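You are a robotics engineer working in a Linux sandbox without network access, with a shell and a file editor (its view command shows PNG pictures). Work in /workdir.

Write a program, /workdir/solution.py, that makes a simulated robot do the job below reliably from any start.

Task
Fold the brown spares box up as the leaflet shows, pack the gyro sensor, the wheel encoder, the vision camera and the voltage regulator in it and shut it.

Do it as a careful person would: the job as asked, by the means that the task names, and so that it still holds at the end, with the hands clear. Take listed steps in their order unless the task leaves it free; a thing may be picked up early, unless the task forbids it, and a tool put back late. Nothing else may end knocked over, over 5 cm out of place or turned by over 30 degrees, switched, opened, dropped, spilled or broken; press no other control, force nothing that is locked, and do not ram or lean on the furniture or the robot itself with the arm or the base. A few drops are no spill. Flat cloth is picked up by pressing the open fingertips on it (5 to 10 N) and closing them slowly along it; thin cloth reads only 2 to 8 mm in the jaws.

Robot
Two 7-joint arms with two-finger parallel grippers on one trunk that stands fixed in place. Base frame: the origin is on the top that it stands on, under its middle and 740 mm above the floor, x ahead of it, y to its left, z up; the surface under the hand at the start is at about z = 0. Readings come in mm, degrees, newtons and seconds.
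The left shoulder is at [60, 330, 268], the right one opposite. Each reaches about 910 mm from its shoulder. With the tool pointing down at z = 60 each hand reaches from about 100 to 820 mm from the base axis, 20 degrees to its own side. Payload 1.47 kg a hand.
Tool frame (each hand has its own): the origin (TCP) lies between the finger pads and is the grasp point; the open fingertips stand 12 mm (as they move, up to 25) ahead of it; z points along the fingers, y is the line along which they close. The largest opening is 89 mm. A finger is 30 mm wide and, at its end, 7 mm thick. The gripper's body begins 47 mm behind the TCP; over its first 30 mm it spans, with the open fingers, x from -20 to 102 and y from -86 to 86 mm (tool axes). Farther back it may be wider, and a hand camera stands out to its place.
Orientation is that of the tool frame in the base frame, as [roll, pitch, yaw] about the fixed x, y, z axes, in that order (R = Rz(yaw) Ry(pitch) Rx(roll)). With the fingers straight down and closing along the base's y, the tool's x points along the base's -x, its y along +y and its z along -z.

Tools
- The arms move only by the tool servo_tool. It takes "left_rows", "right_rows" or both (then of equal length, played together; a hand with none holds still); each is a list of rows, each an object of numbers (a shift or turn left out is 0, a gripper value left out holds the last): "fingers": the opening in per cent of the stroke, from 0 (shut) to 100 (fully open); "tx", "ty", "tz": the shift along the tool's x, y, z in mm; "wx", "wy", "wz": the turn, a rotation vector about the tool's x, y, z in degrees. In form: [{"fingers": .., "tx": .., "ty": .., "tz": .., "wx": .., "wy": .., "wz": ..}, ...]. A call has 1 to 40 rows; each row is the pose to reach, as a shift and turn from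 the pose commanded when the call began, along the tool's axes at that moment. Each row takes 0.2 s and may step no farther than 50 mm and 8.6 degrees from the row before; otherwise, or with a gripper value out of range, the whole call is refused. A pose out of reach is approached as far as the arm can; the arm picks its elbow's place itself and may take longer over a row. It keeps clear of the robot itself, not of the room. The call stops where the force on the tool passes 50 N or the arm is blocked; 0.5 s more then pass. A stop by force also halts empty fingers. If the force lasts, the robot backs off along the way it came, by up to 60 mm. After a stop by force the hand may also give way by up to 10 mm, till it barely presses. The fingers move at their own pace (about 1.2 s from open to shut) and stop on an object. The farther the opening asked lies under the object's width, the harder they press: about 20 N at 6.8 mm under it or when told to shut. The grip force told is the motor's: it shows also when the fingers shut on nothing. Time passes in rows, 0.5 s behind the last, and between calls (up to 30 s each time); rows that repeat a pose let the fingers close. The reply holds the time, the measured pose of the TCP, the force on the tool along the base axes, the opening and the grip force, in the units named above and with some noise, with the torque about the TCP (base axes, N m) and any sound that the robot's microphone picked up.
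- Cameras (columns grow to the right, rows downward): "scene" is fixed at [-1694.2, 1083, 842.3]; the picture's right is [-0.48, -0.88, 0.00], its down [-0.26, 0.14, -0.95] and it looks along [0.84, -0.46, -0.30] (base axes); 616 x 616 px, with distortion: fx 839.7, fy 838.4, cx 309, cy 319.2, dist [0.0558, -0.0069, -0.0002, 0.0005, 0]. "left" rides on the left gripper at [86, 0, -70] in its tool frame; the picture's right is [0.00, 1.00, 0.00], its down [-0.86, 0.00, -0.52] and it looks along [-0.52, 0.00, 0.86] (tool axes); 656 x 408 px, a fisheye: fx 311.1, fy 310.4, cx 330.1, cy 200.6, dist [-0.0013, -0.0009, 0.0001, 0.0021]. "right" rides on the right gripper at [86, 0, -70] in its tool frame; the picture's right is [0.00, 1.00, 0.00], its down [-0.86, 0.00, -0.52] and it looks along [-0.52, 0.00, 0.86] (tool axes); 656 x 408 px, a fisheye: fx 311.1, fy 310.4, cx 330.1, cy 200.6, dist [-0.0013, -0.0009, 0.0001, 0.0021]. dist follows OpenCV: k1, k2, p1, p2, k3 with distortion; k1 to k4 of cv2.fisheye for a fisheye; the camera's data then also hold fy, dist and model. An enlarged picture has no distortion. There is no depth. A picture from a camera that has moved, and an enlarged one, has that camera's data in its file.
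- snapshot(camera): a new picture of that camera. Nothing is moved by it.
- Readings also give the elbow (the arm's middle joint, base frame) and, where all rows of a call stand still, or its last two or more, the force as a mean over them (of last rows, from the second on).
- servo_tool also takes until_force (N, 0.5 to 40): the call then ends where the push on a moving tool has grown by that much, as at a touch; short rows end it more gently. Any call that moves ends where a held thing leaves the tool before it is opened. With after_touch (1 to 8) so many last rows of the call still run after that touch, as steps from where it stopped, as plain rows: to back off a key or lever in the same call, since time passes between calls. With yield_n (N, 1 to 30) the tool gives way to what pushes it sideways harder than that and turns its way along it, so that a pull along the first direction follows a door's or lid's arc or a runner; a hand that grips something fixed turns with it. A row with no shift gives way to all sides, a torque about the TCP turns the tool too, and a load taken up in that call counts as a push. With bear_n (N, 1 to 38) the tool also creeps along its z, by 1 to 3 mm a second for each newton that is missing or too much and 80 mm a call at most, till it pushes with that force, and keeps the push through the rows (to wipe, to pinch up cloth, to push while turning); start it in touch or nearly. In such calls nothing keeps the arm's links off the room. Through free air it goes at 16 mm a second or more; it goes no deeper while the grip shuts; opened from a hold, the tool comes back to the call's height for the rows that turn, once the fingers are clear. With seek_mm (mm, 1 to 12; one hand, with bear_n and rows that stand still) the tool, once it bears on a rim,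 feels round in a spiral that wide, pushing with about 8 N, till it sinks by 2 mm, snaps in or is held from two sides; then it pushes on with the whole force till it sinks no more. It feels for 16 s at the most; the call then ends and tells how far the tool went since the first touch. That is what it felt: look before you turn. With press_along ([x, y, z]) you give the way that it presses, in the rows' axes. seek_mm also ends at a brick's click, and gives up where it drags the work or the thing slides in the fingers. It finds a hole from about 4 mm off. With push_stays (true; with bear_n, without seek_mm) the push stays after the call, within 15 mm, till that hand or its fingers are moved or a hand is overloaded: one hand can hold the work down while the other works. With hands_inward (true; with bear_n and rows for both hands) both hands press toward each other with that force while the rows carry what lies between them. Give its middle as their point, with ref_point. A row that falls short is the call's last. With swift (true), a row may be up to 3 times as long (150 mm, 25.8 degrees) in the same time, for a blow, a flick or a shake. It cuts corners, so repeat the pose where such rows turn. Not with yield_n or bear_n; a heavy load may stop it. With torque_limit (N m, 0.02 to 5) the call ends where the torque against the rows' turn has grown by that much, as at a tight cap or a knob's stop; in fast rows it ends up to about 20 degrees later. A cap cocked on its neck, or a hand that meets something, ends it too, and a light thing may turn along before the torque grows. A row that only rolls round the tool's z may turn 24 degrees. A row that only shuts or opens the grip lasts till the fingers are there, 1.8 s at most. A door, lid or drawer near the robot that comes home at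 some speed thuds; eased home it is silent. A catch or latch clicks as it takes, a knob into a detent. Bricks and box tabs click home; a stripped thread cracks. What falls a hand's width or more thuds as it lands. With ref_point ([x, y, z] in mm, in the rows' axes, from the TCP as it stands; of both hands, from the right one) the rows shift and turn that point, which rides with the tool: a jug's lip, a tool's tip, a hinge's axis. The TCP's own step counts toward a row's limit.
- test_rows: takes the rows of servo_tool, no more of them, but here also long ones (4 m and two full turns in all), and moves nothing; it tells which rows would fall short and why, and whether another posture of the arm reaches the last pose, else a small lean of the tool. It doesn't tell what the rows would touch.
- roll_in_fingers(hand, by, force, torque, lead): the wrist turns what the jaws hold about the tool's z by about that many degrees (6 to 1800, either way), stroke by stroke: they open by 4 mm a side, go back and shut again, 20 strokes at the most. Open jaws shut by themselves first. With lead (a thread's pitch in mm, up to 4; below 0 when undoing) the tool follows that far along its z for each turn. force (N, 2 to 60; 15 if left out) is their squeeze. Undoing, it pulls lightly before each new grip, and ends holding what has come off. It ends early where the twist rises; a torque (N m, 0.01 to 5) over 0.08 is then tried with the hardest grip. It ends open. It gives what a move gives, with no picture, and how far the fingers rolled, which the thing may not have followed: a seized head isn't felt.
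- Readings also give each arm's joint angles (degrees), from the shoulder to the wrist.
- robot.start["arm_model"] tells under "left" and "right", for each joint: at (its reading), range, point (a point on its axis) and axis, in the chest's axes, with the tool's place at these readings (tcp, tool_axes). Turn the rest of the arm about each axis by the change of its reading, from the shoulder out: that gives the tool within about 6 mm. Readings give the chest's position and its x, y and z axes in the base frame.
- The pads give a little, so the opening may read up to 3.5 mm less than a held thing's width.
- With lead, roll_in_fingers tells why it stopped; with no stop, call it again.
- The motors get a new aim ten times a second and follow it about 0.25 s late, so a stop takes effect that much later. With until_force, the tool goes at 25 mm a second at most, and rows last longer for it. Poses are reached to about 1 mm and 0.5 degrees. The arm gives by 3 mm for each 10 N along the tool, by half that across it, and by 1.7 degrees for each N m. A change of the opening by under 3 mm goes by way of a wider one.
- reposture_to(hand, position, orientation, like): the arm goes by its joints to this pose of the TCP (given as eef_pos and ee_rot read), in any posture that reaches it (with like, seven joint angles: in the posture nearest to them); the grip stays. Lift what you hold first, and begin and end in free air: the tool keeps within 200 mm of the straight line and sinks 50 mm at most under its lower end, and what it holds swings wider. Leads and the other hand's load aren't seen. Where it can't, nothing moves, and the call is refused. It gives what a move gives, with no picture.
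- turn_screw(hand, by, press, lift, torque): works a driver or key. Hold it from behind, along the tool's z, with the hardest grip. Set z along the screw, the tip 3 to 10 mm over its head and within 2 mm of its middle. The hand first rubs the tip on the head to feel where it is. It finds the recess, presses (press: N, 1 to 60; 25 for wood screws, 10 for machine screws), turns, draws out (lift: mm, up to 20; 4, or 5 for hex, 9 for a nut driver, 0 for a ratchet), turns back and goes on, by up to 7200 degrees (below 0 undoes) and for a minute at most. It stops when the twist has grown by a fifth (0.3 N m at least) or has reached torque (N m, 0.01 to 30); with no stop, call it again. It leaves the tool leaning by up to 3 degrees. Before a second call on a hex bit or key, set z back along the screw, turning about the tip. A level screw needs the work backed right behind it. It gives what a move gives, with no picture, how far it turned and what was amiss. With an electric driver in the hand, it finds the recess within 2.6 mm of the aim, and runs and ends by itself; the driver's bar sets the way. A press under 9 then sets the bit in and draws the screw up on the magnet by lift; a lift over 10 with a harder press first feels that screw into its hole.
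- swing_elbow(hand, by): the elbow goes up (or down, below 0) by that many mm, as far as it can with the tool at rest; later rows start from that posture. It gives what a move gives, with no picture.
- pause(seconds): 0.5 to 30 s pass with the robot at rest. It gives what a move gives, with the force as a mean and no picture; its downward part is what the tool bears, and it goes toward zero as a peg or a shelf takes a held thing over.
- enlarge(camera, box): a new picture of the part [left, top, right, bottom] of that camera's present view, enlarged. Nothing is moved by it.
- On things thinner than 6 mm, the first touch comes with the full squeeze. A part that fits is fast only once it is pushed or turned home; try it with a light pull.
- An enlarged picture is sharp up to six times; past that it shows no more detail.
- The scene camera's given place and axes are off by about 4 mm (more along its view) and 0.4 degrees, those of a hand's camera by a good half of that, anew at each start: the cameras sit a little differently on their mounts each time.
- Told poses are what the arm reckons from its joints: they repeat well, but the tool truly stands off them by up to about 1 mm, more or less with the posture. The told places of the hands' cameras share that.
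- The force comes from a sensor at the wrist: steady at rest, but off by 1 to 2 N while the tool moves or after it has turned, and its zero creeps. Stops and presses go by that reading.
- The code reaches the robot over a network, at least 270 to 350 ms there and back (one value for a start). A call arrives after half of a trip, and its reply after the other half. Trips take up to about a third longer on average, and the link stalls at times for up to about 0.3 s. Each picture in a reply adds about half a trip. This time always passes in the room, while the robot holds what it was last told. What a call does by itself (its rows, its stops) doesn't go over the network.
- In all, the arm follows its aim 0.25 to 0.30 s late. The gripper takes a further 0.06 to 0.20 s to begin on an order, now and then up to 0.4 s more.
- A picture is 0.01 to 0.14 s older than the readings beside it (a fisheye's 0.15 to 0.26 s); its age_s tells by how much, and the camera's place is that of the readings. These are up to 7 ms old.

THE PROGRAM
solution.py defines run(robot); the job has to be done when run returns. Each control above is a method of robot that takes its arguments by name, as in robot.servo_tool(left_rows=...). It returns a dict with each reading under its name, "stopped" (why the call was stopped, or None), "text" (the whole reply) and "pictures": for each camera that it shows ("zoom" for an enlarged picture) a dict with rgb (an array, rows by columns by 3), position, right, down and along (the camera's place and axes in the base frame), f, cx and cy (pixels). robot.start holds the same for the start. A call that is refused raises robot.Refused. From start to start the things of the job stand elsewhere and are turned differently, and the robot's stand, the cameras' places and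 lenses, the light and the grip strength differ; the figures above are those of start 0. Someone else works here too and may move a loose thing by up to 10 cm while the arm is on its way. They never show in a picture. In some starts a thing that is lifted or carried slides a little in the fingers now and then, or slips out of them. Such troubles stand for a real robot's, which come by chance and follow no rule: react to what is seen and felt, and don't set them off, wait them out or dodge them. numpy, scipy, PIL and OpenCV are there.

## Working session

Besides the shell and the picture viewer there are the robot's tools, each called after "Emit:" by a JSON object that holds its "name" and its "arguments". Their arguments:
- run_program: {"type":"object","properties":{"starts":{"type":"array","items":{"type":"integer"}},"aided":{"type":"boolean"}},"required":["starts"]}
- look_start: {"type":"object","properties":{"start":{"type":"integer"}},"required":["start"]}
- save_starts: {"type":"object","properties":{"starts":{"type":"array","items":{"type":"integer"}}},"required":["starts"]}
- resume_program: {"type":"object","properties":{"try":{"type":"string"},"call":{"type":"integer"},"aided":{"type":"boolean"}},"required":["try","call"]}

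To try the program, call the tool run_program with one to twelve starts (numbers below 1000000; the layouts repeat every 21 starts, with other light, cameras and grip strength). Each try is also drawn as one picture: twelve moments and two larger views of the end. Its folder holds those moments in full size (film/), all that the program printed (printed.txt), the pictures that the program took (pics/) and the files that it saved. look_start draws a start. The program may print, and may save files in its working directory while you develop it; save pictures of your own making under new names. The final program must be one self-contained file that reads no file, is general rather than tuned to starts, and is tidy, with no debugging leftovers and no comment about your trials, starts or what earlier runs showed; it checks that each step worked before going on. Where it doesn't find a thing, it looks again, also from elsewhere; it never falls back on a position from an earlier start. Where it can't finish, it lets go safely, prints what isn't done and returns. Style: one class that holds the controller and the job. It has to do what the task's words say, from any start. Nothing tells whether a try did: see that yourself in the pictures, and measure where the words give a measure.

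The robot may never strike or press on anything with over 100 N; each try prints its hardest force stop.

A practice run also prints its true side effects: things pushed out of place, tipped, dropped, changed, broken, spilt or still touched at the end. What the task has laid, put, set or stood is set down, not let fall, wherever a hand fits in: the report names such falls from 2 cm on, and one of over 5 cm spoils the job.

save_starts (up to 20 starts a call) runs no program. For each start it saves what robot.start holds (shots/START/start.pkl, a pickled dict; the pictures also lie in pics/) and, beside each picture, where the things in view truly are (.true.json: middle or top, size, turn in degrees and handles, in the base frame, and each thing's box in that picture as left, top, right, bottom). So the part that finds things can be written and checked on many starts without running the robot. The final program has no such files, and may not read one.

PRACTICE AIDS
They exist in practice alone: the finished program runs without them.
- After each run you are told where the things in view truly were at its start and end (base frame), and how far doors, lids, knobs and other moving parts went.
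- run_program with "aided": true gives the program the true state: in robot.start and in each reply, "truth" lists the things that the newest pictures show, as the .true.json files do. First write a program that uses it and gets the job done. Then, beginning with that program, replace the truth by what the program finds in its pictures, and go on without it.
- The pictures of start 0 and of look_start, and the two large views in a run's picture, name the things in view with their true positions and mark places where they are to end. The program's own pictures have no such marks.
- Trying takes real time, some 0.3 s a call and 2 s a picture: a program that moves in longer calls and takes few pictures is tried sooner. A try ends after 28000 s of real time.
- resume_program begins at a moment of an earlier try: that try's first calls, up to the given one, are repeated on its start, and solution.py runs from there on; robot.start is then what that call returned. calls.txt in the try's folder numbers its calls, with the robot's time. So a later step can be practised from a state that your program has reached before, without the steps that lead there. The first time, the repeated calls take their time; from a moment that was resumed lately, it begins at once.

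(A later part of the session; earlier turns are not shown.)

View /tmp/b.png

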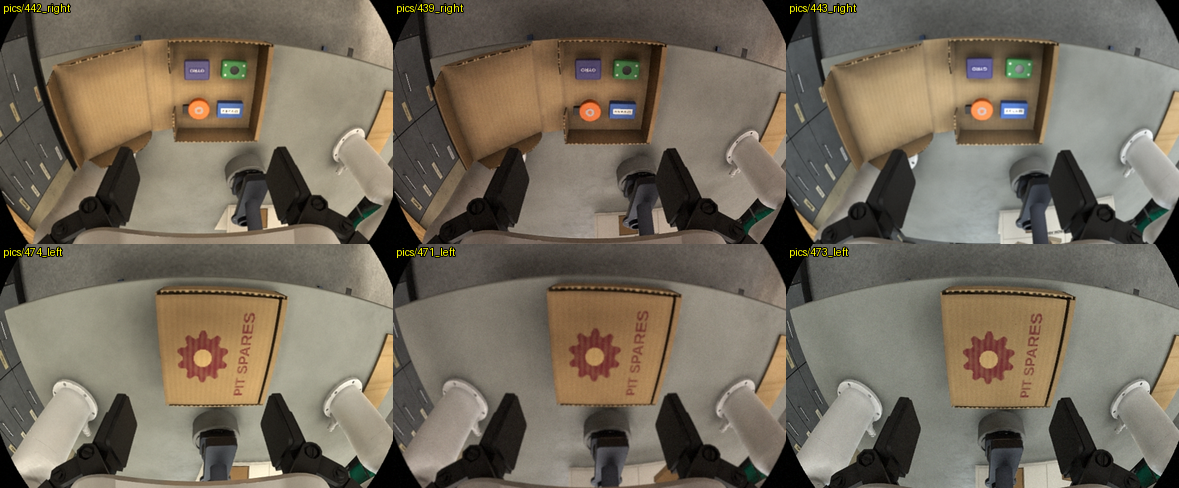

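View /tmp/c.png

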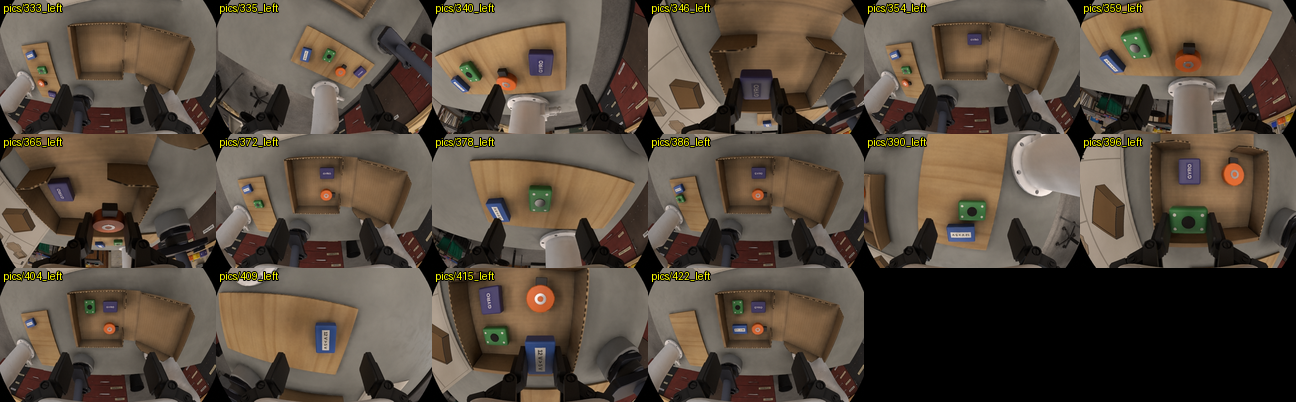

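View /tmp/a.png

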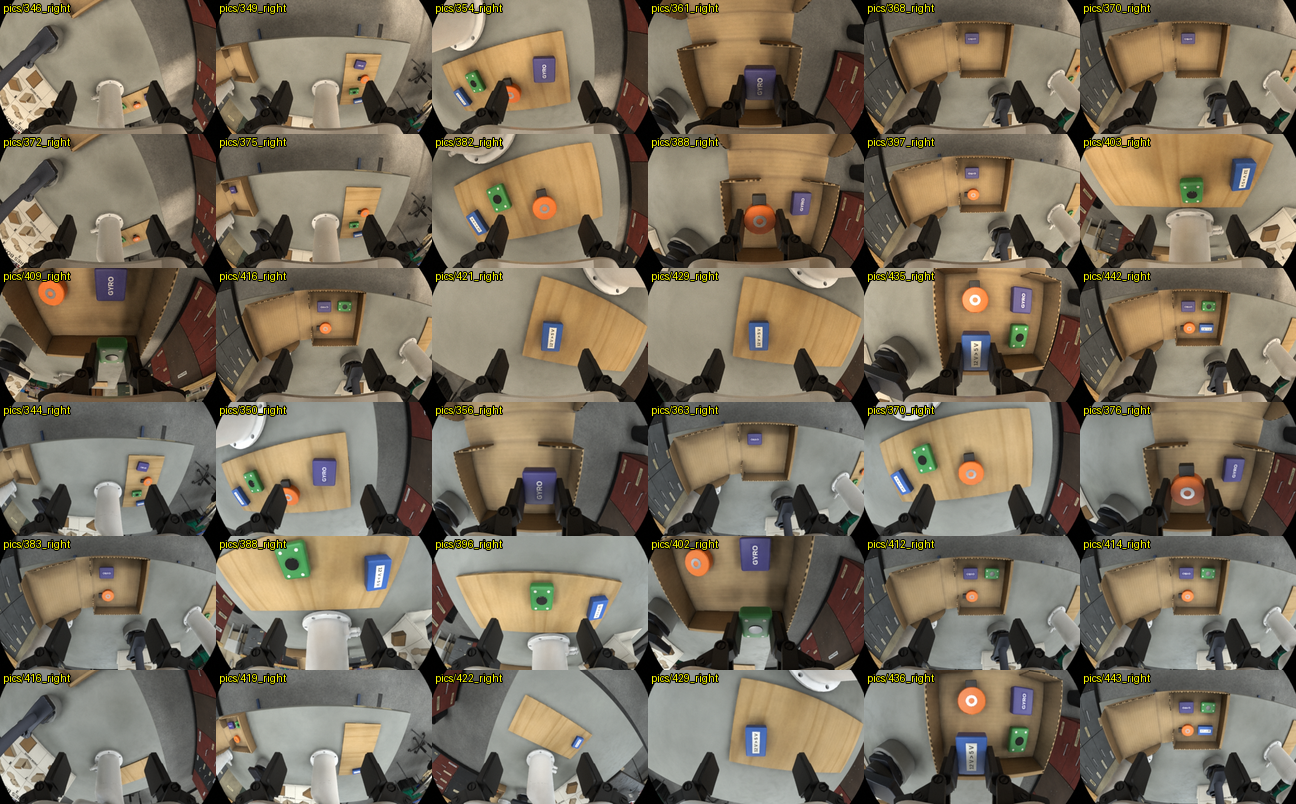

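Emit:
{"name": "run_program", "arguments": {"starts": [4203,15126,27308,38441,52501,66013,78965,91234,123457,345678,567890,876543]}}

```text
start 4203: the program ran to its end; ended at 1140 s after 424 calls; force stops 0; side effects: none; picture: runs/087_start4203/film.png
truly, at the start (base frame, mm): brown spares box middle [96.0, -153.0, 2.0], turned -9.0 degrees; gyro sensor middle [203.0, -462.0, 17.0], turned 80.0 degrees; brown spares box inside top [96.0, -151.0, 3.0], turned -9.0 degrees; wheel encoder middle [131.0, -493.0, 17.0], turned 87.0 degrees; vision camera middle [59.0, -462.0, 18.0], turned 94.0 degrees; voltage regulator middle [-13.0, -498.0, 17.0], turned 101.0 degrees; brown spares box right back ear middle [226.0, -67.0, 2.0], turned to 0.0 degrees (shut 90.0, open 0.0); brown spares box right lid wing middle [232.0, 37.0, 2.0], turned to 0.0 degrees (shut 90.0, open 0.0); brown spares box right side middle [210.0, -171.0, 2.0], turned to 0.0 degrees (shut 90.0, open 0.0); spares board middle [95.0, -480.0, 5.0], turned 90.0 degrees; brown spares box right front ear middle [193.0, -277.0, 2.0], turned to -0.0 degrees (shut 90.0, open 0.0); brown spares box back wall middle [112.0, -49.0, 2.0], turned to -0.0 degrees (shut 90.0, open 0.0); brown spares box lid middle [128.0, 50.0, 2.0], turned to 0.0 degrees (shut 90.0, open 0.0); brown spares box lid flap middle [143.0, 144.0, 2.0], turned to 0.0 degrees (shut 90.0, open 0.0)
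truly, at the end (base frame, mm): brown spares box middle [199.0, 6.0, 2.0], turned -1.0 degrees; brown spares box right back ear middle [265.0, 83.0, 25.0], turned to 89.4 degrees (shut 90.0, open 0.0); brown spares box wall top middle [198.0, -73.0, 49.0], turned to 86.9 degrees (shut 90.0, open 0.0); brown spares box back wall middle [200.0, 89.0, 25.0], turned to 87.3 degrees (shut 90.0, open 0.0); brown spares box front wall middle [197.0, -76.0, 25.0], turned to 89.4 degrees (shut 90.0, open 0.0); spares board middle [95.0, -480.0, 5.0], turned 90.0 degrees; brown spares box inner wall middle [198.0, -69.0, 26.0], turned to 92.2 degrees (shut 90.0, open 0.0); brown spares box lid flap middle [198.0, -64.0, 29.0], turned to 86.8 degrees (shut 90.0, open 0.0); brown spares box lid middle [199.0, 13.0, 48.0], turned to 92.8 degrees (shut 90.0, open 0.0); brown spares box right lid wing middle [286.0, 9.0, 30.0], turned to 88.5 degrees (shut 90.0, open 0.0); brown spares box right side middle [290.0, 5.0, 25.0], turned to 89.2 degrees (shut 90.0, open 0.0)
truly, parts that move: brown spares box right back ear turns from 90 (shut) to 0 (open) degrees: 0 at the start, -28.6 to 166.4 on the way, 89.4 at the end; brown spares box right lid wing turns from 90 (shut) to 0 (open) degrees: 0 at the start, 0 to 95.2 on the way, 88.5 at the end; brown spares box right side turns from 90 (shut) to 0 (open) degrees: 0 at the start, 0 to 147.1 on the way, 89.2 at the end; brown spares box right front ear turns from 90 (shut) to 0 (open) degrees: -0 at the start, -28.6 to 163.7 on the way, 89.6 at the end; brown spares box back wall turns from 90 (shut) to 0 (open) degrees: -0 at the start, -0.2 to 89.7 on the way, 87.3 at the end; brown spares box lid turns from 90 (shut) to 0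 (open) degrees: 0 at the start, -2.3 to 92.8 on the way, 92.8 at the end; brown spares box lid flap turns from 90 (shut) to 0 (open) degrees: 0 at the start, -28.2 to 117.6 on the way, 86.8 at the end; brown spares box wall top turns from 90 (shut) to 0 (open) degrees: -0 at the start, -0 to 97.9 on the way, 86.9 at the end
The box is folded, packed and shut.

start 15126: the program ran to its end; ended at 1159 s after 434 calls; force stops 0; side effects: none; picture: runs/087_start15126/film.png
truly, at the start (base frame, mm): brown spares box middle [168.0, -157.0, 2.0], turned -3.0 degrees; gyro sensor middle [203.0, -462.0, 17.0], turned 80.0 degrees; brown spares box inside top [168.0, -156.0, 3.0], turned -3.0 degrees; wheel encoder middle [131.0, -493.0, 17.0], turned 87.0 degrees; vision camera middle [59.0, -462.0, 18.0], turned 94.0 degrees; voltage regulator middle [-13.0, -498.0, 17.0], turned 101.0 degrees; brown spares box right back ear middle [287.0, -58.0, 2.0], turned to 0.0 degrees (shut 90.0, open 0.0); brown spares box right lid wing middle [283.0, 46.0, 2.0], turned to 0.0 degrees (shut 90.0, open 0.0); brown spares box right side middle [283.0, -163.0, 2.0], turned to 0.0 degrees (shut 90.0, open 0.0); brown spares box right front ear middle [277.0, -270.0, 2.0], turned to -0.0 degrees (shut 90.0, open 0.0); brown spares box back wall middle [173.0, -52.0, 2.0], turned to -0.0 degrees (shut 90.0, open 0.0); brown spares box lid middle [178.0, 48.0, 2.0], turned to 0.0 degrees (shut 90.0, open 0.0); spares board middle [95.0, -480.0, 5.0], turned 90.0 degrees; brown spares box lid flap middle [182.0, 143.0, 2.0], turned to 0.0 degrees (shut 90.0, open 0.0); brown spares box front wall middle [162.0, -263.0, 2.0], turned to -0.0 degrees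 (shut 90.0, open 0.0); brown spares box wall top middle [161.0, -289.0, 2.0], turned to -0.0 degrees (shut 90.0, open 0.0)
truly, at the end (base frame, mm): brown spares box middle [198.0, 5.0, 2.0], turned 0.0 degrees; brown spares box right back ear middle [263.0, 83.0, 25.0], turned to 89.4 degrees (shut 90.0, open 0.0); brown spares box wall top middle [198.0, -74.0, 49.0], turned to 87.0 degrees (shut 90.0, open 0.0); brown spares box back wall middle [197.0, 88.0, 25.0], turned to 87.3 degrees (shut 90.0, open 0.0); brown spares box front wall middle [198.0, -77.0, 25.0], turned to 89.4 degrees (shut 90.0, open 0.0); spares board middle [95.0, -480.0, 5.0], turned 90.0 degrees; brown spares box inner wall middle [198.0, -70.0, 26.0], turned to 92.1 degrees (shut 90.0, open 0.0); brown spares box lid flap middle [198.0, -65.0, 29.0], turned to 86.9 degrees (shut 90.0, open 0.0); brown spares box lid middle [198.0, 12.0, 49.0], turned to 92.7 degrees (shut 90.0, open 0.0); brown spares box right lid wing middle [285.0, 9.0, 30.0], turned to 89.8 degrees (shut 90.0, open 0.0); brown spares box right side middle [289.0, 5.0, 25.0], turned to 89.2 degrees (shut 90.0, open 0.0)
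truly, parts that move: brown spares box right back ear turns from 90 (shut) to 0 (open) degrees: 0 at the start, -34.4 to 164.8 on the way, 89.4 at the end; brown spares box right lid wing turns from 90 (shut) to 0 (open) degrees: 0 at the start, 0 to 94.6 on the way, 89.8 at the end; brown spares box right side turns from 90 (shut) to 0 (open) degrees: 0 at the start, 0 to 148.6 on the way, 89.2 at the end; brown spares box right front ear turns from 90 (shut) to 0 (open) degrees: -0 at the start, -34.4 to 164.8 on the way, 89.6 at the end; brown spares box back wall turns from 90 (shut) to 0 (open) degrees: -0 at the start, -0.6 to 90 on the way, 87.3 at the end; brown spares box lid turns from 90 (shut) to 0 (open) degrees: 0 at the start, -2 to 92.7 on the way, 92.7 at the end; brown spares box lid flap turns from 90 (shut) to 0 (open) degrees: 0 at the start, -26.7 to 118.2 on the way, 86.9 at the end; brown spares box front wall turns from 90 (shut) to 0 (open) degrees: -0 at the start, -0 to 90.6 on the way, 89.4 at the end
The box is folded, packed and shut.

start 27308: the program ran to its end; ended at 1111 s after 415 calls; force stops 0; side effects: none; picture: runs/087_start27308/film.png
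truly, at the start (base frame, mm): brown spares box middle [173.0, -165.0, 2.0], turned 2.0 degrees; gyro sensor middle [203.0, -462.0, 17.0], turned 80.0 degrees; brown spares box inside top [173.0, -163.0, 3.0], turned 2.0 degrees; wheel encoder middle [131.0, -493.0, 17.0], turned 87.0 degrees; vision camera middle [59.0, -462.0, 18.0], turned 94.0 degrees; voltage regulator middle [-13.0, -498.0, 17.0], turned 101.0 degrees; brown spares box right back ear middle [284.0, -56.0, 2.0], turned to 0.0 degrees (shut 90.0, open 0.0); brown spares box right lid wing middle [270.0, 47.0, 2.0], turned to 0.0 degrees (shut 90.0, open 0.0); brown spares box right side middle [288.0, -160.0, 2.0], turned to 0.0 degrees (shut 90.0, open 0.0); brown spares box back wall middle [169.0, -60.0, 2.0], turned to -0.0 degrees (shut 90.0, open 0.0); brown spares box lid middle [166.0, 40.0, 2.0], turned to 0.0 degrees (shut 90.0, open 0.0); brown spares box right front ear middle [292.0, -268.0, 2.0], turned to -0.0 degrees (shut 90.0, open 0.0); brown spares box lid flap middle [162.0, 136.0, 2.0], turned to 0.0 degrees (shut 90.0, open 0.0); spares board middle [95.0, -480.0, 5.0], turned 90.0 degrees
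truly, at the end (base frame, mm): brown spares box middle [200.0, 5.0, 2.0], turned -1.0 degrees; brown spares box right back ear middle [266.0, 82.0, 25.0], turned to 89.4 degrees (shut 90.0, open 0.0); brown spares box wall top middle [199.0, -74.0, 49.0], turned to 85.5 degrees (shut 90.0, open 0.0); brown spares box back wall middle [201.0, 87.0, 25.0], turned to 87.3 degrees (shut 90.0, open 0.0); brown spares box front wall middle [199.0, -77.0, 25.0], turned to 89.4 degrees (shut 90.0, open 0.0); spares board middle [95.0, -480.0, 5.0], turned 90.0 degrees; brown spares box inner wall middle [199.0, -70.0, 26.0], turned to 93.6 degrees (shut 90.0, open 0.0); brown spares box lid flap middle [199.0, -66.0, 30.0], turned to 87.0 degrees (shut 90.0, open 0.0); brown spares box lid middle [200.0, 12.0, 49.0], turned to 92.6 degrees (shut 90.0, open 0.0); brown spares box right lid wing middle [287.0, 8.0, 31.0], turned to 88.3 degrees (shut 90.0, open 0.0); brown spares box right side middle [292.0, 4.0, 25.0], turned to 89.2 degrees (shut 90.0, open 0.0)
truly, parts that move: brown spares box right back ear turns from 90 (shut) to 0 (open) degrees: 0 at the start, -32 to 165.8 on the way, 89.4 at the end; brown spares box right lid wing turns from 90 (shut) to 0 (open) degrees: 0 at the start, 0 to 95.4 on the way, 88.3 at the end; brown spares box right side turns from 90 (shut) to 0 (open) degrees: 0 at the start, 0 to 148 on the way, 89.2 at the end; brown spares box back wall turns from 90 (shut) to 0 (open) degrees: -0 at the start, -0.3 to 88.9 on the way, 87.3 at the end; brown spares box lid turns from 90 (shut) to 0 (open) degrees: 0 at the start, -2.2 to 92.6 on the way, 92.6 at the end; brown spares box right front ear turns from 90 (shut) to 0 (open)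 degrees: -0 at the start, -32.1 to 164.4 on the way, 89.6 at the end; brown spares box lid flap turns from 90 (shut) to 0 (open) degrees: 0 at the start, -27.3 to 117.9 on the way, 87 at the end; brown spares box inner wall turns from 90 (shut) to 0 (open) degrees: 0 at the start, 0 to 109.2 on the way, 93.6 at the end
The box is folded, packed and shut.

start 38441: the program ran to its end; ended at 1114 s after 409 calls; force stops 0; side effects: none; picture: runs/087_start38441/film.png
truly, at the start (base frame, mm): brown spares box middle [114.0, -157.0, 2.0], turned 6.0 degrees; gyro sensor middle [203.0, -462.0, 17.0], turned 80.0 degrees; brown spares box inside top [113.0, -155.0, 3.0], turned 6.0 degrees; wheel encoder middle [131.0, -493.0, 17.0], turned 87.0 degrees; vision camera middle [59.0, -462.0, 18.0], turned 94.0 degrees; voltage regulator middle [-13.0, -498.0, 17.0], turned 101.0 degrees; brown spares box right back ear middle [218.0, -41.0, 2.0], turned to 0.0 degrees (shut 90.0, open 0.0); brown spares box right side middle [228.0, -146.0, 2.0], turned to 0.0 degrees (shut 90.0, open 0.0); brown spares box right lid wing middle [198.0, 61.0, 2.0], turned to 0.0 degrees (shut 90.0, open 0.0); brown spares box right front ear middle [238.0, -252.0, 2.0], turned to -0.0 degrees (shut 90.0, open 0.0); spares board middle [95.0, -480.0, 5.0], turned 90.0 degrees; brown spares box back wall middle [103.0, -52.0, 2.0], turned to -0.0 degrees (shut 90.0, open 0.0); brown spares box lid middle [93.0, 48.0, 2.0], turned to 0.0 degrees (shut 90.0, open 0.0); brown spares box front wall middle [124.0, -262.0, 2.0], turned to -0.0 degrees (shut 90.0, open 0.0); brown spares box wall top middle [126.0, -288.0, 2.0], turned to -0.0 degrees (shut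 90.0, open 0.0)
truly, at the end (base frame, mm): brown spares box middle [199.0, 5.0, 2.0], turned -1.0 degrees; brown spares box right back ear middle [265.0, 83.0, 25.0], turned to 89.4 degrees (shut 90.0, open 0.0); brown spares box wall top middle [199.0, -73.0, 49.0], turned to 86.7 degrees (shut 90.0, open 0.0); brown spares box back wall middle [200.0, 88.0, 25.0], turned to 87.3 degrees (shut 90.0, open 0.0); brown spares box front wall middle [199.0, -76.0, 25.0], turned to 89.4 degrees (shut 90.0, open 0.0); spares board middle [95.0, -480.0, 5.0], turned 90.0 degrees; brown spares box inner wall middle [199.0, -69.0, 26.0], turned to 92.4 degrees (shut 90.0, open 0.0); brown spares box lid flap middle [199.0, -65.0, 30.0], turned to 87.0 degrees (shut 90.0, open 0.0); brown spares box lid middle [199.0, 13.0, 49.0], turned to 92.6 degrees (shut 90.0, open 0.0); brown spares box right lid wing middle [287.0, 9.0, 31.0], turned to 88.5 degrees (shut 90.0, open 0.0); brown spares box right side middle [291.0, 5.0, 25.0], turned to 89.2 degrees (shut 90.0, open 0.0)
truly, parts that move: brown spares box right back ear turns from 90 (shut) to 0 (open) degrees: 0 at the start, -31.5 to 167.3 on the way, 89.4 at the end; brown spares box right side turns from 90 (shut) to 0 (open) degrees: 0 at the start, 0 to 147.7 on the way, 89.2 at the end; brown spares box right lid wing turns from 90 (shut) to 0 (open) degrees: 0 at the start, 0 to 94.8 on the way, 88.5 at the end; brown spares box right front ear turns from 90 (shut) to 0 (open) degrees: -0 at the start, -31.6 to 163.9 on the way, 89.6 at the end; brown spares box back wall turns from 90 (shut) to 0 (open) degrees: -0 at the start, -0.3 to 89.8 on the way, 87.3 at the end; brown spares box lid turns from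 90 (shut) to 0 (open) degrees: 0 at the start, -2.5 to 92.6 on the way, 92.6 at the end; brown spares box front wall turns from 90 (shut) to 0 (open) degrees: -0 at the start, -0 to 90.6 on the way, 89.4 at the end; brown spares box wall top turns from 90 (shut) to 0 (open) degrees: -0 at the start, -0 to 97.1 on the way, 86.7 at the end
The box is folded, packed and shut.

start 52501: the program ran to its end; ended at 1057 s after 398 calls; force stops 0; side effects: none; picture: runs/087_start52501/film.png
truly, at the start (base frame, mm): brown spares box middle [94.0, -148.0, 2.0], turned -176.0 degrees; gyro sensor middle [-3.0, 162.0, 17.0], turned -100.0 degrees; brown spares box inside top [94.0, -150.0, 3.0], turned -176.0 degrees; wheel encoder middle [69.0, 192.0, 17.0], turned -93.0 degrees; vision camera middle [141.0, 162.0, 18.0], turned -86.0 degrees; voltage regulator middle [213.0, 198.0, 17.0], turned -79.0 degrees; leaflet middle [426.0, -144.0, 133.0], turned -88.0 degrees
truly, at the end (base frame, mm): brown spares box middle [200.0, -5.0, 2.0], turned -179.0 degrees; gyro sensor middle [238.0, -38.0, 11.0], turned -89.0 degrees; wheel encoder middle [161.0, -43.0, 11.0], turned -92.0 degrees; vision camera middle [237.0, 29.0, 12.0], turned -89.0 degrees; voltage regulator middle [159.0, 26.0, 11.0], turned 91.0 degrees; leaflet middle [439.0, -142.0, 133.0], turned -86.0 degrees; brown spares box left back ear middle [266.0, -82.0, 25.0], turned to 89.4 degrees (shut 90.0, open 0.0); brown spares box wall top middle [199.0, 74.0, 49.0], turned to 85.5 degrees (shut 90.0, open 0.0); brown spares box left front ear middle [261.0, 74.0, 25.0], turned to 89.6 degrees (shut 90.0, open 0.0); brown spares box back wall middle [201.0,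 -88.0, 25.0], turned to 87.3 degrees (shut 90.0, open 0.0); spares board middle [105.0, 180.0, 5.0], turned -90.0 degrees; brown spares box front wall middle [199.0, 77.0, 25.0], turned to 89.4 degrees (shut 90.0, open 0.0); brown spares box inner wall middle [199.0, 70.0, 26.0], turned to 93.6 degrees (shut 90.0, open 0.0); brown spares box lid flap middle [199.0, 65.0, 30.0], turned to 87.1 degrees (shut 90.0, open 0.0); brown spares box right back ear middle [135.0, -84.0, 25.0], turned to 89.4 degrees (shut 90.0, open 0.0); brown spares box lid middle [200.0, -12.0, 49.0], turned to 92.4 degrees (shut 90.0, open 0.0)
truly, parts that move: brown spares box left lid wing turns from 90 (shut) to 0 (open) degrees: 0 at the start, 0 to 95.4 on the way, 88.7 at the end; brown spares box left back ear turns from 90 (shut) to 0 (open) degrees: 0 at the start, -32.9 to 166.1 on the way, 89.4 at the end; brown spares box lid turns from 90 (shut) to 0 (open) degrees: 0 at the start, -2 to 92.4 on the way, 92.4 at the end; brown spares box left side turns from 90 (shut) to 0 (open) degrees: 0 at the start, 0 to 148 on the way, 89.1 at the end; brown spares box back wall turns from 90 (shut) to 0 (open) degrees: -0 at the start, -0.4 to 90.2 on the way, 87.3 at the end; brown spares box lid flap turns from 90 (shut) to 0 (open) degrees: 0 at the start, -27.1 to 118 on the way, 87.1 at the end; brown spares box right lid wing turns from 90 (shut) to 0 (open) degrees: 0 at the start, -0.2 to 95 on the way, 88.7 at the end; brown spares box left front ear turns from 90 (shut) to 0 (open) degrees: -0 at the start, -32.9 to 164.3 on the way, 89.6 at the end
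The box is folded, packed and shut.

start 66013: the program ran to its end; ended at 1061 s after 390 calls; force stops 0; side effects: none; picture: runs/087_start66013/film.png
truly, at the start (base frame, mm): brown spares box middle [152.0, -159.0, 2.0], turned 178.0 degrees; gyro sensor middle [-3.0, 162.0, 17.0], turned -100.0 degrees; brown spares box inside top [152.0, -161.0, 3.0], turned 178.0 degrees; wheel encoder middle [69.0, 192.0, 17.0], turned -93.0 degrees; vision camera middle [141.0, 162.0, 18.0], turned -86.0 degrees; voltage regulator middle [213.0, 198.0, 17.0], turned -79.0 degrees; leaflet middle [441.0, -105.0, 133.0], turned -88.0 degrees; brown spares box left front ear middle [271.0, -55.0, 2.0], turned to -0.0 degrees (shut 90.0, open 0.0); brown spares box left side middle [268.0, -163.0, 2.0], turned to 0.0 degrees (shut 90.0, open 0.0); brown spares box front wall middle [156.0, -54.0, 2.0], turned to -0.0 degrees (shut 90.0, open 0.0); brown spares box wall top middle [156.0, -27.0, 2.0], turned to -0.0 degrees (shut 90.0, open 0.0); brown spares box inner wall middle [157.0, -1.0, 2.0], turned to 0.0 degrees (shut 90.0, open 0.0); brown spares box left back ear middle [264.0, -267.0, 2.0], turned to 0.0 degrees (shut 90.0, open 0.0); brown spares box back wall middle [149.0, -265.0, 2.0], turned to -0.0 degrees (shut 90.0, open 0.0); brown spares box left lid wing middle [251.0, -371.0, 2.0], turned to 0.0 degrees (shut 90.0, open 0.0); brown spares box right front ear middle [41.0, -49.0, 2.0], turned to -0.0 degrees (shut 90.0, open 0.0)
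truly, at the end (base frame, mm): brown spares box middle [201.0, -5.0, 2.0], turned -179.0 degrees; gyro sensor middle [240.0, -40.0, 11.0], turned -89.0 degrees; brown spares box inside top [201.0, -7.0, 3.0], turned -179.0 degrees; wheel encoder middle [161.0, -46.0, 11.0], turned -92.0 degrees; vision camera middle [239.0, 22.0, 12.0], turned -90.0 degrees; voltage regulator middle [162.0, 19.0, 11.0], turned 90.0 degrees; leaflet middle [441.0, -105.0, 133.0], turned -88.0 degrees; brown spares box left back ear middle [267.0, -83.0, 25.0], turned to 89.4 degrees (shut 90.0, open 0.0); brown spares box wall top middle [201.0, 73.0, 49.0], turned to 85.6 degrees (shut 90.0, open 0.0); brown spares box left front ear middle [263.0, 74.0, 25.0], turned to 89.6 degrees (shut 90.0, open 0.0); brown spares box back wall middle [202.0, -88.0, 25.0], turned to 87.3 degrees (shut 90.0, open 0.0); spares board middle [105.0, 180.0, 5.0], turned -90.0 degrees; brown spares box front wall middle [201.0, 76.0, 25.0], turned to 89.4 degrees (shut 90.0, open 0.0); brown spares box inner wall middle [201.0, 69.0, 26.0], turned to 93.5 degrees (shut 90.0, open 0.0); brown spares box lid flap middle [201.0, 65.0, 29.0], turned to 86.8 degrees (shut 90.0, open 0.0); brown spares box right back ear middle [137.0, -84.0, 25.0], turned to 89.4 degrees (shut 90.0, open 0.0)
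truly, parts that move: brown spares box left front ear turns from 90 (shut) to 0 (open) degrees: -0 at the start, -32 to 163.6 on the way, 89.6 at the end; brown spares box left side turns from 90 (shut) to 0 (open) degrees: 0 at the start, 0 to 148 on the way, 89.2 at the end; brown spares box front wall turns from 90 (shut) to 0 (open) degrees: -0 at the start, -0 to 90.6 on the way, 89.4 at the end; brown spares box wall top turns from 90 (shut) to 0 (open) degrees: -0 at the start, -0 to 97.2 on the way, 85.6 at the end; brown spares box inner wall turns from 90 (shut) to 0 (open) degrees: 0 at the start, 0 to 108.8 on the way, 93.5 at the end; brown spares box left back ear turns from 90 (shut) to 0 (open) degrees: 0 at the start, -31.9 to 166.6 on the way, 89.4 at the end; brown spares box back wall turns from 90 (shut) to 0 (open) degrees: -0 at the start, -0.1 to 89.6 on the way, 87.3 at the end; brown spares box left lid wing turns from 90 (shut) to 0 (open) degrees: 0 at the start, 0 to 95.3 on the way, 88.3 at the end
The box is folded, packed and shut.

start 78965: the program ran to its end; ended at 1088 s after 403 calls; force stops 0; side effects: none; picture: runs/087_start78965/film.png
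truly, at the start (base frame, mm): brown spares box middle [163.0, -140.0, 2.0], turned -175.0 degrees; brown spares box inside top [163.0, -142.0, 3.0], turned -175.0 degrees; wheel encoder middle [69.0, 192.0, 17.0], turned -93.0 degrees; vision camera middle [141.0, 162.0, 18.0], turned -86.0 degrees; voltage regulator middle [213.0, 198.0, 17.0], turned -79.0 degrees; leaflet middle [485.0, -147.0, 133.0], turned -83.0 degrees; brown spares box left front ear middle [267.0, -23.0, 2.0], turned to -0.0 degrees (shut 90.0, open 0.0); brown spares box left side middle [277.0, -130.0, 2.0], turned to 0.0 degrees (shut 90.0, open 0.0); brown spares box left back ear middle [286.0, -234.0, 2.0], turned to 0.0 degrees (shut 90.0, open 0.0); brown spares box front wall middle [153.0, -35.0, 2.0], turned to -0.0 degrees (shut 90.0, open 0.0); brown spares box wall top middle [151.0, -9.0, 2.0], turned to -0.0 degrees (shut 90.0, open 0.0); brown spares box inner wall middle [148.0, 18.0, 2.0], turned to 0.0 degrees (shut 90.0, open 0.0); brown spares box back wall middle [172.0, -245.0, 2.0], turned to -0.0 degrees (shut 90.0, open 0.0); brown spares box left lid wing middle [286.0, -338.0, 2.0], turned to 0.0 degrees (shut 90.0, open 0.0); brown spares box right front ear middle [38.0, -43.0, 2.0], turned to -0.0 degrees (shut 90.0, open 0.0)
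truly, at the end (base frame, mm): brown spares box middle [201.0, -5.0, 2.0], turned -179.0 degrees; gyro sensor middle [238.0, -42.0, 11.0], turned -89.0 degrees; wheel encoder middle [162.0, -47.0, 11.0], turned -92.0 degrees; vision camera middle [239.0, 20.0, 12.0], turned -89.0 degrees; voltage regulator middle [162.0, 19.0, 11.0], turned 91.0 degrees; leaflet middle [485.0, -147.0, 133.0], turned -83.0 degrees; brown spares box left back ear middle [268.0, -83.0, 25.0], turned to 89.4 degrees (shut 90.0, open 0.0); brown spares box wall top middle [200.0, 73.0, 49.0], turned to 86.5 degrees (shut 90.0, open 0.0); brown spares box left front ear middle [263.0, 74.0, 25.0], turned to 89.6 degrees (shut 90.0, open 0.0); brown spares box back wall middle [202.0, -88.0, 25.0], turned to 87.3 degrees (shut 90.0, open 0.0); spares board middle [105.0, 180.0, 5.0], turned -90.0 degrees; brown spares box front wall middle [200.0, 77.0, 25.0], turned to 89.4 degrees (shut 90.0, open 0.0); brown spares box inner wall middle [200.0, 70.0, 26.0], turned to 92.6 degrees (shut 90.0, open 0.0); brown spares box right back ear middle [137.0, -84.0, 25.0], turned to 89.4 degrees (shut 90.0, open 0.0); brown spares box lid middle [201.0, -12.0, 49.0], turned to 92.5 degrees (shut 90.0, open 0.0); brown spares box left lid wing middle [289.0, -8.0, 31.0], turned to 88.1 degrees (shut 90.0, open 0.0)
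truly, parts that move: brown spares box left front ear turns from 90 (shut) to 0 (open) degrees: -0 at the start, -29.9 to 164.7 on the way, 89.6 at the end; brown spares box left side turns from 90 (shut) to 0 (open) degrees: 0 at the start, 0 to 147.4 on the way, 89.2 at the end; brown spares box left back ear turns from 90 (shut) to 0 (open) degrees: 0 at the start, -29.9 to 166.6 on the way, 89.4 at the end; brown spares box front wall turns from 90 (shut) to 0 (open) degrees: -0 at the start, -0 to 90.6 on the way, 89.4 at the end; brown spares box wall top turns from 90 (shut) to 0 (open) degrees: -0 at the start, -0 to 97.4 on the way, 86.5 at the end; brown spares box inner wall turns from 90 (shut) to 0 (open) degrees: 0 at the start, 0 to 107 on the way, 92.6 at the end; brown spares box back wall turns from 90 (shut) to 0 (open) degrees: -0 at the start, -0.2 to 90.2 on the way, 87.3 at the end; brown spares box left lid wing turns from 90 (shut) to 0 (open) degrees: 0 at the start, -0.1 to 95.3 on the way, 88.1 at the end
The box is folded, packed and shut.

start 91234: the program ran to its end; ended at 1075 s after 404 calls; force stops 0; side effects: none; picture: runs/087_start91234/film.png
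truly, at the start (base frame, mm): brown spares box middle [152.0, -159.0, 2.0], turned 178.0 degrees; gyro sensor middle [-3.0, 162.0, 17.0], turned -100.0 degrees; brown spares box inside top [152.0, -161.0, 3.0], turned 178.0 degrees; vision camera middle [141.0, 162.0, 18.0], turned -86.0 degrees; voltage regulator middle [213.0, 198.0, 17.0], turned -79.0 degrees; leaflet middle [441.0, -105.0, 133.0], turned -88.0 degrees; brown spares box left front ear middle [271.0, -55.0, 2.0], turned to -0.0 degrees (shut 90.0, open 0.0); brown spares box left side middle [268.0, -163.0, 2.0], turned to 0.0 degrees (shut 90.0, open 0.0); brown spares box left back ear middle [264.0, -267.0, 2.0], turned to 0.0 degrees (shut 90.0, open 0.0); brown spares box front wall middle [156.0, -54.0, 2.0], turned to -0.0 degrees (shut 90.0, open 0.0); brown spares box wall top middle [156.0, -27.0, 2.0], turned to -0.0 degrees (shut 90.0, open 0.0); brown spares box inner wall middle [157.0, -1.0, 2.0], turned to 0.0 degrees (shut 90.0, open 0.0); brown spares box left lid wing middle [251.0, -371.0, 2.0], turned to 0.0 degrees (shut 90.0, open 0.0); brown spares box back wall middle [149.0, -265.0, 2.0], turned to -0.0 degrees (shut 90.0, open 0.0)
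truly, at the end (base frame, mm): brown spares box middle [200.0, -6.0, 2.0], turned -179.0 degrees; gyro sensor middle [238.0, -40.0, 11.0], turned -89.0 degrees; wheel encoder middle [161.0, -46.0, 11.0], turned -92.0 degrees; vision camera middle [239.0, 23.0, 12.0], turned -89.0 degrees; voltage regulator middle [159.0, 21.0, 11.0], turned -90.0 degrees; leaflet middle [441.0, -105.0, 133.0], turned -88.0 degrees; brown spares box left back ear middle [266.0, -83.0, 25.0], turned to 89.4 degrees (shut 90.0, open 0.0); brown spares box wall top middle [199.0, 73.0, 49.0], turned to 85.7 degrees (shut 90.0, open 0.0); brown spares box left front ear middle [261.0, 73.0, 25.0], turned to 89.6 degrees (shut 90.0, open 0.0); brown spares box back wall middle [201.0, -88.0, 25.0], turned to 87.3 degrees (shut 90.0, open 0.0); spares board middle [105.0, 180.0, 5.0], turned -90.0 degrees; brown spares box front wall middle [199.0, 76.0, 25.0], turned to 89.4 degrees (shut 90.0, open 0.0); brown spares box inner wall middle [199.0, 69.0, 26.0], turned to 93.4 degrees (shut 90.0, open 0.0); brown spares box right back ear middle [135.0, -85.0, 25.0], turned to 89.4 degrees (shut 90.0, open 0.0); brown spares box lid middle [200.0, -13.0, 49.0], turned to 92.3 degrees (shut 90.0, open 0.0); brown spares box left lid wing middle [287.0, -9.0, 31.0], turned to 88.5 degrees (shut 90.0, open 0.0)
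truly, parts that move: brown spares box left front ear turns from 90 (shut) to 0 (open) degrees: -0 at the start, -35.2 to 163.1 on the way, 89.6 at the end; brown spares box left side turns from 90 (shut) to 0 (open) degrees: 0 at the start, 0 to 148.6 on the way, 89.1 at the end; brown spares box left back ear turns from 90 (shut) to 0 (open) degrees: 0 at the start, -35.1 to 166.7 on the way, 89.4 at the end; brown spares box front wall turns from 90 (shut) to 0 (open) degrees: -0 at the start, -0 to 90.6 on the way, 89.4 at the end; brown spares box wall top turns from 90 (shut) to 0 (open) degrees: -0 at the start, -0 to 98 on the way, 85.7 at the end; brown spares box inner wall turns from 90 (shut) to 0 (open) degrees: 0 at the start, 0 to 107.9 on the way, 93.4 at the end; brown spares box left lid wing turns from 90 (shut) to 0 (open) degrees: 0 at the start, 0 to 95.2 on the way, 88.5 at the end; brown spares box back wall turns from 90 (shut) to 0 (open) degrees: -0 at the start, -0.4 to 90.2 on the way, 87.3 at the end
The box is folded, packed and shut.

start 123457: the program ran to its end; ended at 1030 s after 393 calls; force stops 0; side effects: none; picture: runs/087_start123457/film.png
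truly, at the start (base frame, mm): brown spares box middle [137.0, -151.0, 2.0], turned -171.0 degrees; gyro sensor middle [-3.0, 162.0, 17.0], turned -100.0 degrees; brown spares box inside top [137.0, -153.0, 3.0], turned -171.0 degrees; wheel encoder middle [69.0, 192.0, 17.0], turned -93.0 degrees; vision camera middle [141.0, 162.0, 18.0], turned -86.0 degrees; voltage regulator middle [213.0, 198.0, 17.0], turned -79.0 degrees; leaflet middle [471.0, -118.0, 133.0], turned -88.0 degrees; brown spares box left front ear middle [233.0, -27.0, 2.0], turned to -0.0 degrees (shut 90.0, open 0.0); brown spares box left side middle [250.0, -133.0, 2.0], turned to 0.0 degrees (shut 90.0, open 0.0); spares board middle [105.0, 180.0, 5.0], turned -90.0 degrees; brown spares box left back ear middle [267.0, -236.0, 2.0], turned to 0.0 degrees (shut 90.0, open 0.0)
truly, at the end (base frame, mm): brown spares box middle [198.0, -5.0, 2.0], turned -179.0 degrees; gyro sensor middle [237.0, -40.0, 11.0], turned -89.0 degrees; wheel encoder middle [157.0, -45.0, 11.0], turned -92.0 degrees; vision camera middle [237.0, 23.0, 12.0], turned -90.0 degrees; voltage regulator middle [160.0, 23.0, 11.0], turned 91.0 degrees; leaflet middle [471.0, -118.0, 133.0], turned -88.0 degrees; brown spares box left back ear middle [264.0, -83.0, 25.0], turned to 89.4 degrees (shut 90.0, open 0.0); brown spares box wall top middle [198.0, 73.0, 49.0], turned to 85.5 degrees (shut 90.0, open 0.0); brown spares box left front ear middle [260.0, 74.0, 25.0], turned to 89.6 degrees (shut 90.0, open 0.0); brown spares box back wall middle [199.0, -88.0, 25.0], turned to 87.3 degrees (shut 90.0, open 0.0); spares board middle [105.0, 180.0, 5.0], turned -90.0 degrees; brown spares box front wall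 middle [197.0, 76.0, 25.0], turned to 89.4 degrees (shut 90.0, open 0.0); brown spares box inner wall middle [198.0, 69.0, 26.0], turned to 93.6 degrees (shut 90.0, open 0.0); brown spares box lid flap middle [198.0, 65.0, 29.0], turned to 86.7 degrees (shut 90.0, open 0.0); brown spares box right back ear middle [134.0, -84.0, 25.0], turned to 89.4 degrees (shut 90.0, open 0.0); brown spares box lid middle [198.0, -13.0, 48.0], turned to 92.9 degrees (shut 90.0, open 0.0)
truly, parts that move: brown spares box left front ear turns from 90 (shut) to 0 (open) degrees: -0 at the start, -29.5 to 163.7 on the way, 89.6 at the end; brown spares box left side turns from 90 (shut) to 0 (open) degrees: 0 at the start, 0 to 147.3 on the way, 89.2 at the end; brown spares box left back ear turns from 90 (shut) to 0 (open) degrees: 0 at the start, -29.4 to 167.4 on the way, 89.4 at the end; brown spares box left lid wing turns from 90 (shut) to 0 (open) degrees: 0 at the start, 0 to 95.5 on the way, 88.2 at the end; brown spares box lid turns from 90 (shut) to 0 (open) degrees: 0 at the start, -2.3 to 92.9 on the way, 92.9 at the end; brown spares box lid flap turns from 90 (shut) to 0 (open) degrees: 0 at the start, -27.3 to 117.4 on the way, 86.7 at the end; brown spares box back wall turns from 90 (shut) to 0 (open) degrees: -0 at the start, -0.1 to 88.3 on the way, 87.3 at the end; brown spares box right back ear turns from 90 (shut) to 0 (open) degrees: 0 at the start, -32 to 167.7 on the way, 89.4 at the end
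The box is folded, packed and shut.

start 345678: the program ran to its end; ended at 1038 s after 390 calls; force stops 0; side effects: none; picture: runs/087_start345678/film.png
truly, at the start (base frame, mm): brown spares box middle [163.0, -158.0, 2.0], turned 179.0 degrees; gyro sensor middle [-3.0, 162.0, 17.0], turned -100.0 degrees; brown spares box inside top [163.0, -159.0, 3.0], turned 179.0 degrees; wheel encoder middle [69.0, 192.0, 17.0], turned -93.0 degrees; vision camera middle [141.0, 162.0, 18.0], turned -86.0 degrees; voltage regulator middle [213.0, 198.0, 17.0], turned -79.0 degrees; leaflet middle [453.0, -194.0, 133.0], turned -91.0 degrees; brown spares box left front ear middle [280.0, -53.0, 2.0], turned to -0.0 degrees (shut 90.0, open 0.0); spares board middle [105.0, 180.0, 5.0], turned -90.0 degrees; brown spares box inner wall middle [166.0, 1.0, 2.0], turned to 0.0 degrees (shut 90.0, open 0.0); brown spares box left side middle [278.0, -160.0, 2.0], turned to 0.0 degrees (shut 90.0, open 0.0); brown spares box wall top middle [166.0, -26.0, 2.0], turned to -0.0 degrees (shut 90.0, open 0.0); brown spares box front wall middle [165.0, -52.0, 2.0], turned to -0.0 degrees (shut 90.0, open 0.0)
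truly, at the end (base frame, mm): brown spares box middle [200.0, -5.0, 2.0], turned -180.0 degrees; gyro sensor middle [238.0, -39.0, 11.0], turned -89.0 degrees; wheel encoder middle [159.0, -45.0, 11.0], turned -92.0 degrees; vision camera middle [236.0, 22.0, 12.0], turned -90.0 degrees; voltage regulator middle [159.0, 20.0, 11.0], turned 90.0 degrees; leaflet middle [453.0, -194.0, 133.0], turned -91.0 degrees; brown spares box left back ear middle [266.0, -83.0, 25.0], turned to 89.4 degrees (shut 90.0, open 0.0); brown spares box wall top middle [200.0, 74.0, 49.0], turned to 86.2 degrees (shut 90.0, open 0.0); brown spares box left front ear middle [262.0, 74.0, 25.0], turned to 89.6 degrees (shut 90.0, open 0.0); brown spares box back wall middle [201.0, -88.0, 25.0], turned to 87.3 degrees (shut 90.0, open 0.0); spares board middle [105.0, 180.0, 5.0], turned -90.0 degrees; brown spares box front wall middle [200.0, 77.0, 25.0], turned to 89.4 degrees (shut 90.0, open 0.0); brown spares box inner wall middle [200.0, 70.0, 26.0], turned to 92.9 degrees (shut 90.0, open 0.0); brown spares box lid flap middle [200.0, 65.0, 29.0], turned to 86.8 degrees (shut 90.0, open 0.0); brown spares box right back ear middle [136.0, -84.0, 25.0], turned to 89.4 degrees (shut 90.0, open 0.0); brown spares box lid middle [200.0, -12.0, 48.0], turned to 92.8 degrees (shut 90.0, open 0.0)
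truly, parts that move: brown spares box left front ear turns from 90 (shut) to 0 (open) degrees: -0 at the start, -32.2 to 163.6 on the way, 89.6 at the end; brown spares box inner wall turns from 90 (shut) to 0 (open) degrees: 0 at the start, 0 to 107.2 on the way, 92.9 at the end; brown spares box left side turns from 90 (shut) to 0 (open) degrees: 0 at the start, 0 to 147.8 on the way, 89.2 at the end; brown spares box wall top turns from 90 (shut) to 0 (open) degrees: -0 at the start, -0 to 98.1 on the way, 86.2 at the end; brown spares box front wall turns from 90 (shut) to 0 (open) degrees: -0 at the start, -0 to 90.6 on the way, 89.4 at the end; brown spares box left lid wing turns from 90 (shut) to 0 (open) degrees: 0 at the start, 0 to 95 on the way, 88.4 at the end; brown spares box left back ear turns from 90 (shut) to 0 (open) degrees: 0 at the start, -32.2 to 166.7 on the way, 89.4 at the end; brown spares box lid turns from 90 (shut) to 0 (open) degrees: 0 at the start, -2.3 to 92.8 on the way, 92.8 at the end
The box is folded, packed and shut.

start 567890: the program ran to its end; ended at 1145 s after 426 calls; force stops 0; side effects: none; picture: runs/087_start567890/film.png
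truly, at the start (base frame, mm): brown spares box middle [173.0, -165.0, 2.0], turned 2.0 degrees; gyro sensor middle [203.0, -462.0, 17.0], turned 80.0 degrees; brown spares box inside top [173.0, -163.0, 3.0], turned 2.0 degrees; wheel encoder middle [131.0, -492.0, 17.0], turned 87.0 degrees; vision camera middle [59.0, -462.0, 18.0], turned 94.0 degrees; voltage regulator middle [-13.0, -498.0, 17.0], turned 101.0 degrees; brown spares box right back ear middle [284.0, -56.0, 2.0], turned to 0.0 degrees (shut 90.0, open 0.0); brown spares box right lid wing middle [270.0, 47.0, 2.0], turned to 0.0 degrees (shut 90.0, open 0.0); brown spares box right side middle [288.0, -160.0, 2.0], turned to 0.0 degrees (shut 90.0, open 0.0); spares board middle [95.0, -480.0, 5.0], turned 90.0 degrees; brown spares box right front ear middle [292.0, -268.0, 2.0], turned to -0.0 degrees (shut 90.0, open 0.0); brown spares box back wall middle [169.0, -59.0, 2.0], turned to -0.0 degrees (shut 90.0, open 0.0); brown spares box lid middle [165.0, 40.0, 2.0], turned to 0.0 degrees (shut 90.0, open 0.0); brown spares box lid flap middle [162.0, 136.0, 2.0], turned to 0.0 degrees (shut 90.0, open 0.0)
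truly, at the end (base frame, mm): brown spares box middle [199.0, 5.0, 2.0], turned 0.0 degrees; brown spares box right back ear middle [265.0, 84.0, 25.0], turned to 89.4 degrees (shut 90.0, open 0.0); brown spares box wall top middle [199.0, -73.0, 49.0], turned to 86.8 degrees (shut 90.0, open 0.0); brown spares box back wall middle [199.0, 88.0, 25.0], turned to 87.3 degrees (shut 90.0, open 0.0); brown spares box front wall middle [199.0, -76.0, 25.0], turned to 89.4 degrees (shut 90.0, open 0.0); spares board middle [95.0, -480.0, 5.0], turned 90.0 degrees; brown spares box inner wall middle [199.0, -69.0, 26.0], turned to 92.3 degrees (shut 90.0, open 0.0); brown spares box lid flap middle [199.0, -65.0, 30.0], turned to 87.0 degrees (shut 90.0, open 0.0); brown spares box lid middle [199.0, 13.0, 49.0], turned to 92.6 degrees (shut 90.0, open 0.0); brown spares box right lid wing middle [287.0, 9.0, 31.0], turned to 88.4 degrees (shut 90.0, open 0.0); brown spares box right side middle [291.0, 5.0, 25.0], turned to 89.3 degrees (shut 90.0, open 0.0)
truly, parts that move: brown spares box right back ear turns from 90 (shut) to 0 (open) degrees: 0 at the start, -33 to 165.9 on the way, 89.4 at the end; brown spares box right lid wing turns from 90 (shut) to 0 (open) degrees: 0 at the start, 0 to 95.3 on the way, 88.4 at the end; brown spares box right side turns from 90 (shut) to 0 (open) degrees: 0 at the start, 0 to 148.1 on the way, 89.3 at the end; brown spares box right front ear turns from 90 (shut) to 0 (open) degrees: -0 at the start, -33 to 163.3 on the way, 89.6 at the end; brown spares box back wall turns from 90 (shut) to 0 (open) degrees: -0 at the start, -1.1 to 90.1 on the way, 87.3 at the end; brown spares box lid turns from 90 (shut) to 0 (open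) degrees: 0 at the start, -2 to 92.6 on the way, 92.6 at the end; brown spares box lid flap turns from 90 (shut) to 0 (open) degrees: 0 at the start, -26 to 119 on the way, 87 at the end; brown spares box inner wall turns from 90 (shut) to 0 (open) degrees: 0 at the start, 0 to 107.5 on the way, 92.3 at the end
The box is folded, packed and shut.

start 876543: the program ran to its end; ended at 1152 s after 429 calls; force stops 0; side effects: none; picture: runs/087_start876543/film.png
truly, at the start (base frame, mm): brown spares box middle [96.0, -153.0, 2.0], turned -9.0 degrees; gyro sensor middle [203.0, -462.0, 17.0], turned 80.0 degrees; brown spares box inside top [97.0, -151.0, 3.0], turned -9.0 degrees; wheel encoder middle [131.0, -492.0, 17.0], turned 87.0 degrees; vision camera middle [59.0, -462.0, 18.0], turned 94.0 degrees; voltage regulator middle [-13.0, -498.0, 17.0], turned 101.0 degrees; brown spares box right lid wing middle [232.0, 37.0, 2.0], turned to 0.0 degrees (shut 90.0, open 0.0); brown spares box right back ear middle [226.0, -67.0, 2.0], turned to 0.0 degrees (shut 90.0, open 0.0); brown spares box right side middle [210.0, -171.0, 2.0], turned to 0.0 degrees (shut 90.0, open 0.0); spares board middle [95.0, -480.0, 5.0], turned 90.0 degrees; brown spares box lid middle [128.0, 50.0, 2.0], turned to 0.0 degrees (shut 90.0, open 0.0); brown spares box back wall middle [112.0, -49.0, 2.0], turned to -0.0 degrees (shut 90.0, open 0.0)
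truly, at the end (base frame, mm): brown spares box middle [199.0, 5.0, 2.0], turned 0.0 degrees; brown spares box right back ear middle [265.0, 83.0, 25.0], turned to 89.4 degrees (shut 90.0, open 0.0); brown spares box wall top middle [199.0, -74.0, 49.0], turned to 86.8 degrees (shut 90.0, open 0.0); brown spares box back wall middle [200.0, 87.0, 25.0], turned to 87.3 degrees (shut 90.0, open 0.0); brown spares box front wall middle [199.0, -77.0, 25.0], turned to 89.4 degrees (shut 90.0, open 0.0); spares board middle [95.0, -480.0, 5.0], turned 90.0 degrees; brown spares box inner wall middle [199.0, -70.0, 26.0], turned to 92.3 degrees (shut 90.0, open 0.0); brown spares box lid flap middle [199.0, -66.0, 30.0], turned to 87.0 degrees (shut 90.0, open 0.0); brown spares box lid middle [199.0, 12.0, 49.0], turned to 92.5 degrees (shut 90.0, open 0.0); brown spares box right lid wing middle [287.0, 8.0, 31.0], turned to 88.8 degrees (shut 90.0, open 0.0); brown spares box right side middle [291.0, 4.0, 25.0], turned to 89.2 degrees (shut 90.0, open 0.0)
truly, parts that move: brown spares box right lid wing turns from 90 (shut) to 0 (open) degrees: 0 at the start, 0 to 94.7 on the way, 88.8 at the end; brown spares box right back ear turns from 90 (shut) to 0 (open) degrees: 0 at the start, -29.2 to 165.4 on the way, 89.4 at the end; brown spares box right side turns from 90 (shut) to 0 (open) degrees: 0 at the start, 0 to 147.2 on the way, 89.2 at the end; brown spares box lid turns from 90 (shut) to 0 (open) degrees: 0 at the start, -2.2 to 92.5 on the way, 92.5 at the end; brown spares box back wall turns from 90 (shut) to 0 (open) degrees: -0 at the start, -0.3 to 88.5 on the way, 87.3 at the end; brown spares box right front ear turns from 90 (shut) to 0 (open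) degrees: -0 at the start, -29.2 to 165 on the way, 89.6 at the end; brown spares box wall top turns from 90 (shut) to 0 (open) degrees: -0 at the start, -0 to 97.6 on the way, 86.8 at the end; brown spares box inner wall turns from 90 (shut) to 0 (open) degrees: 0 at the start, 0 to 109.2 on the way, 92.3 at the end
The box is folded, packed and shut.
```

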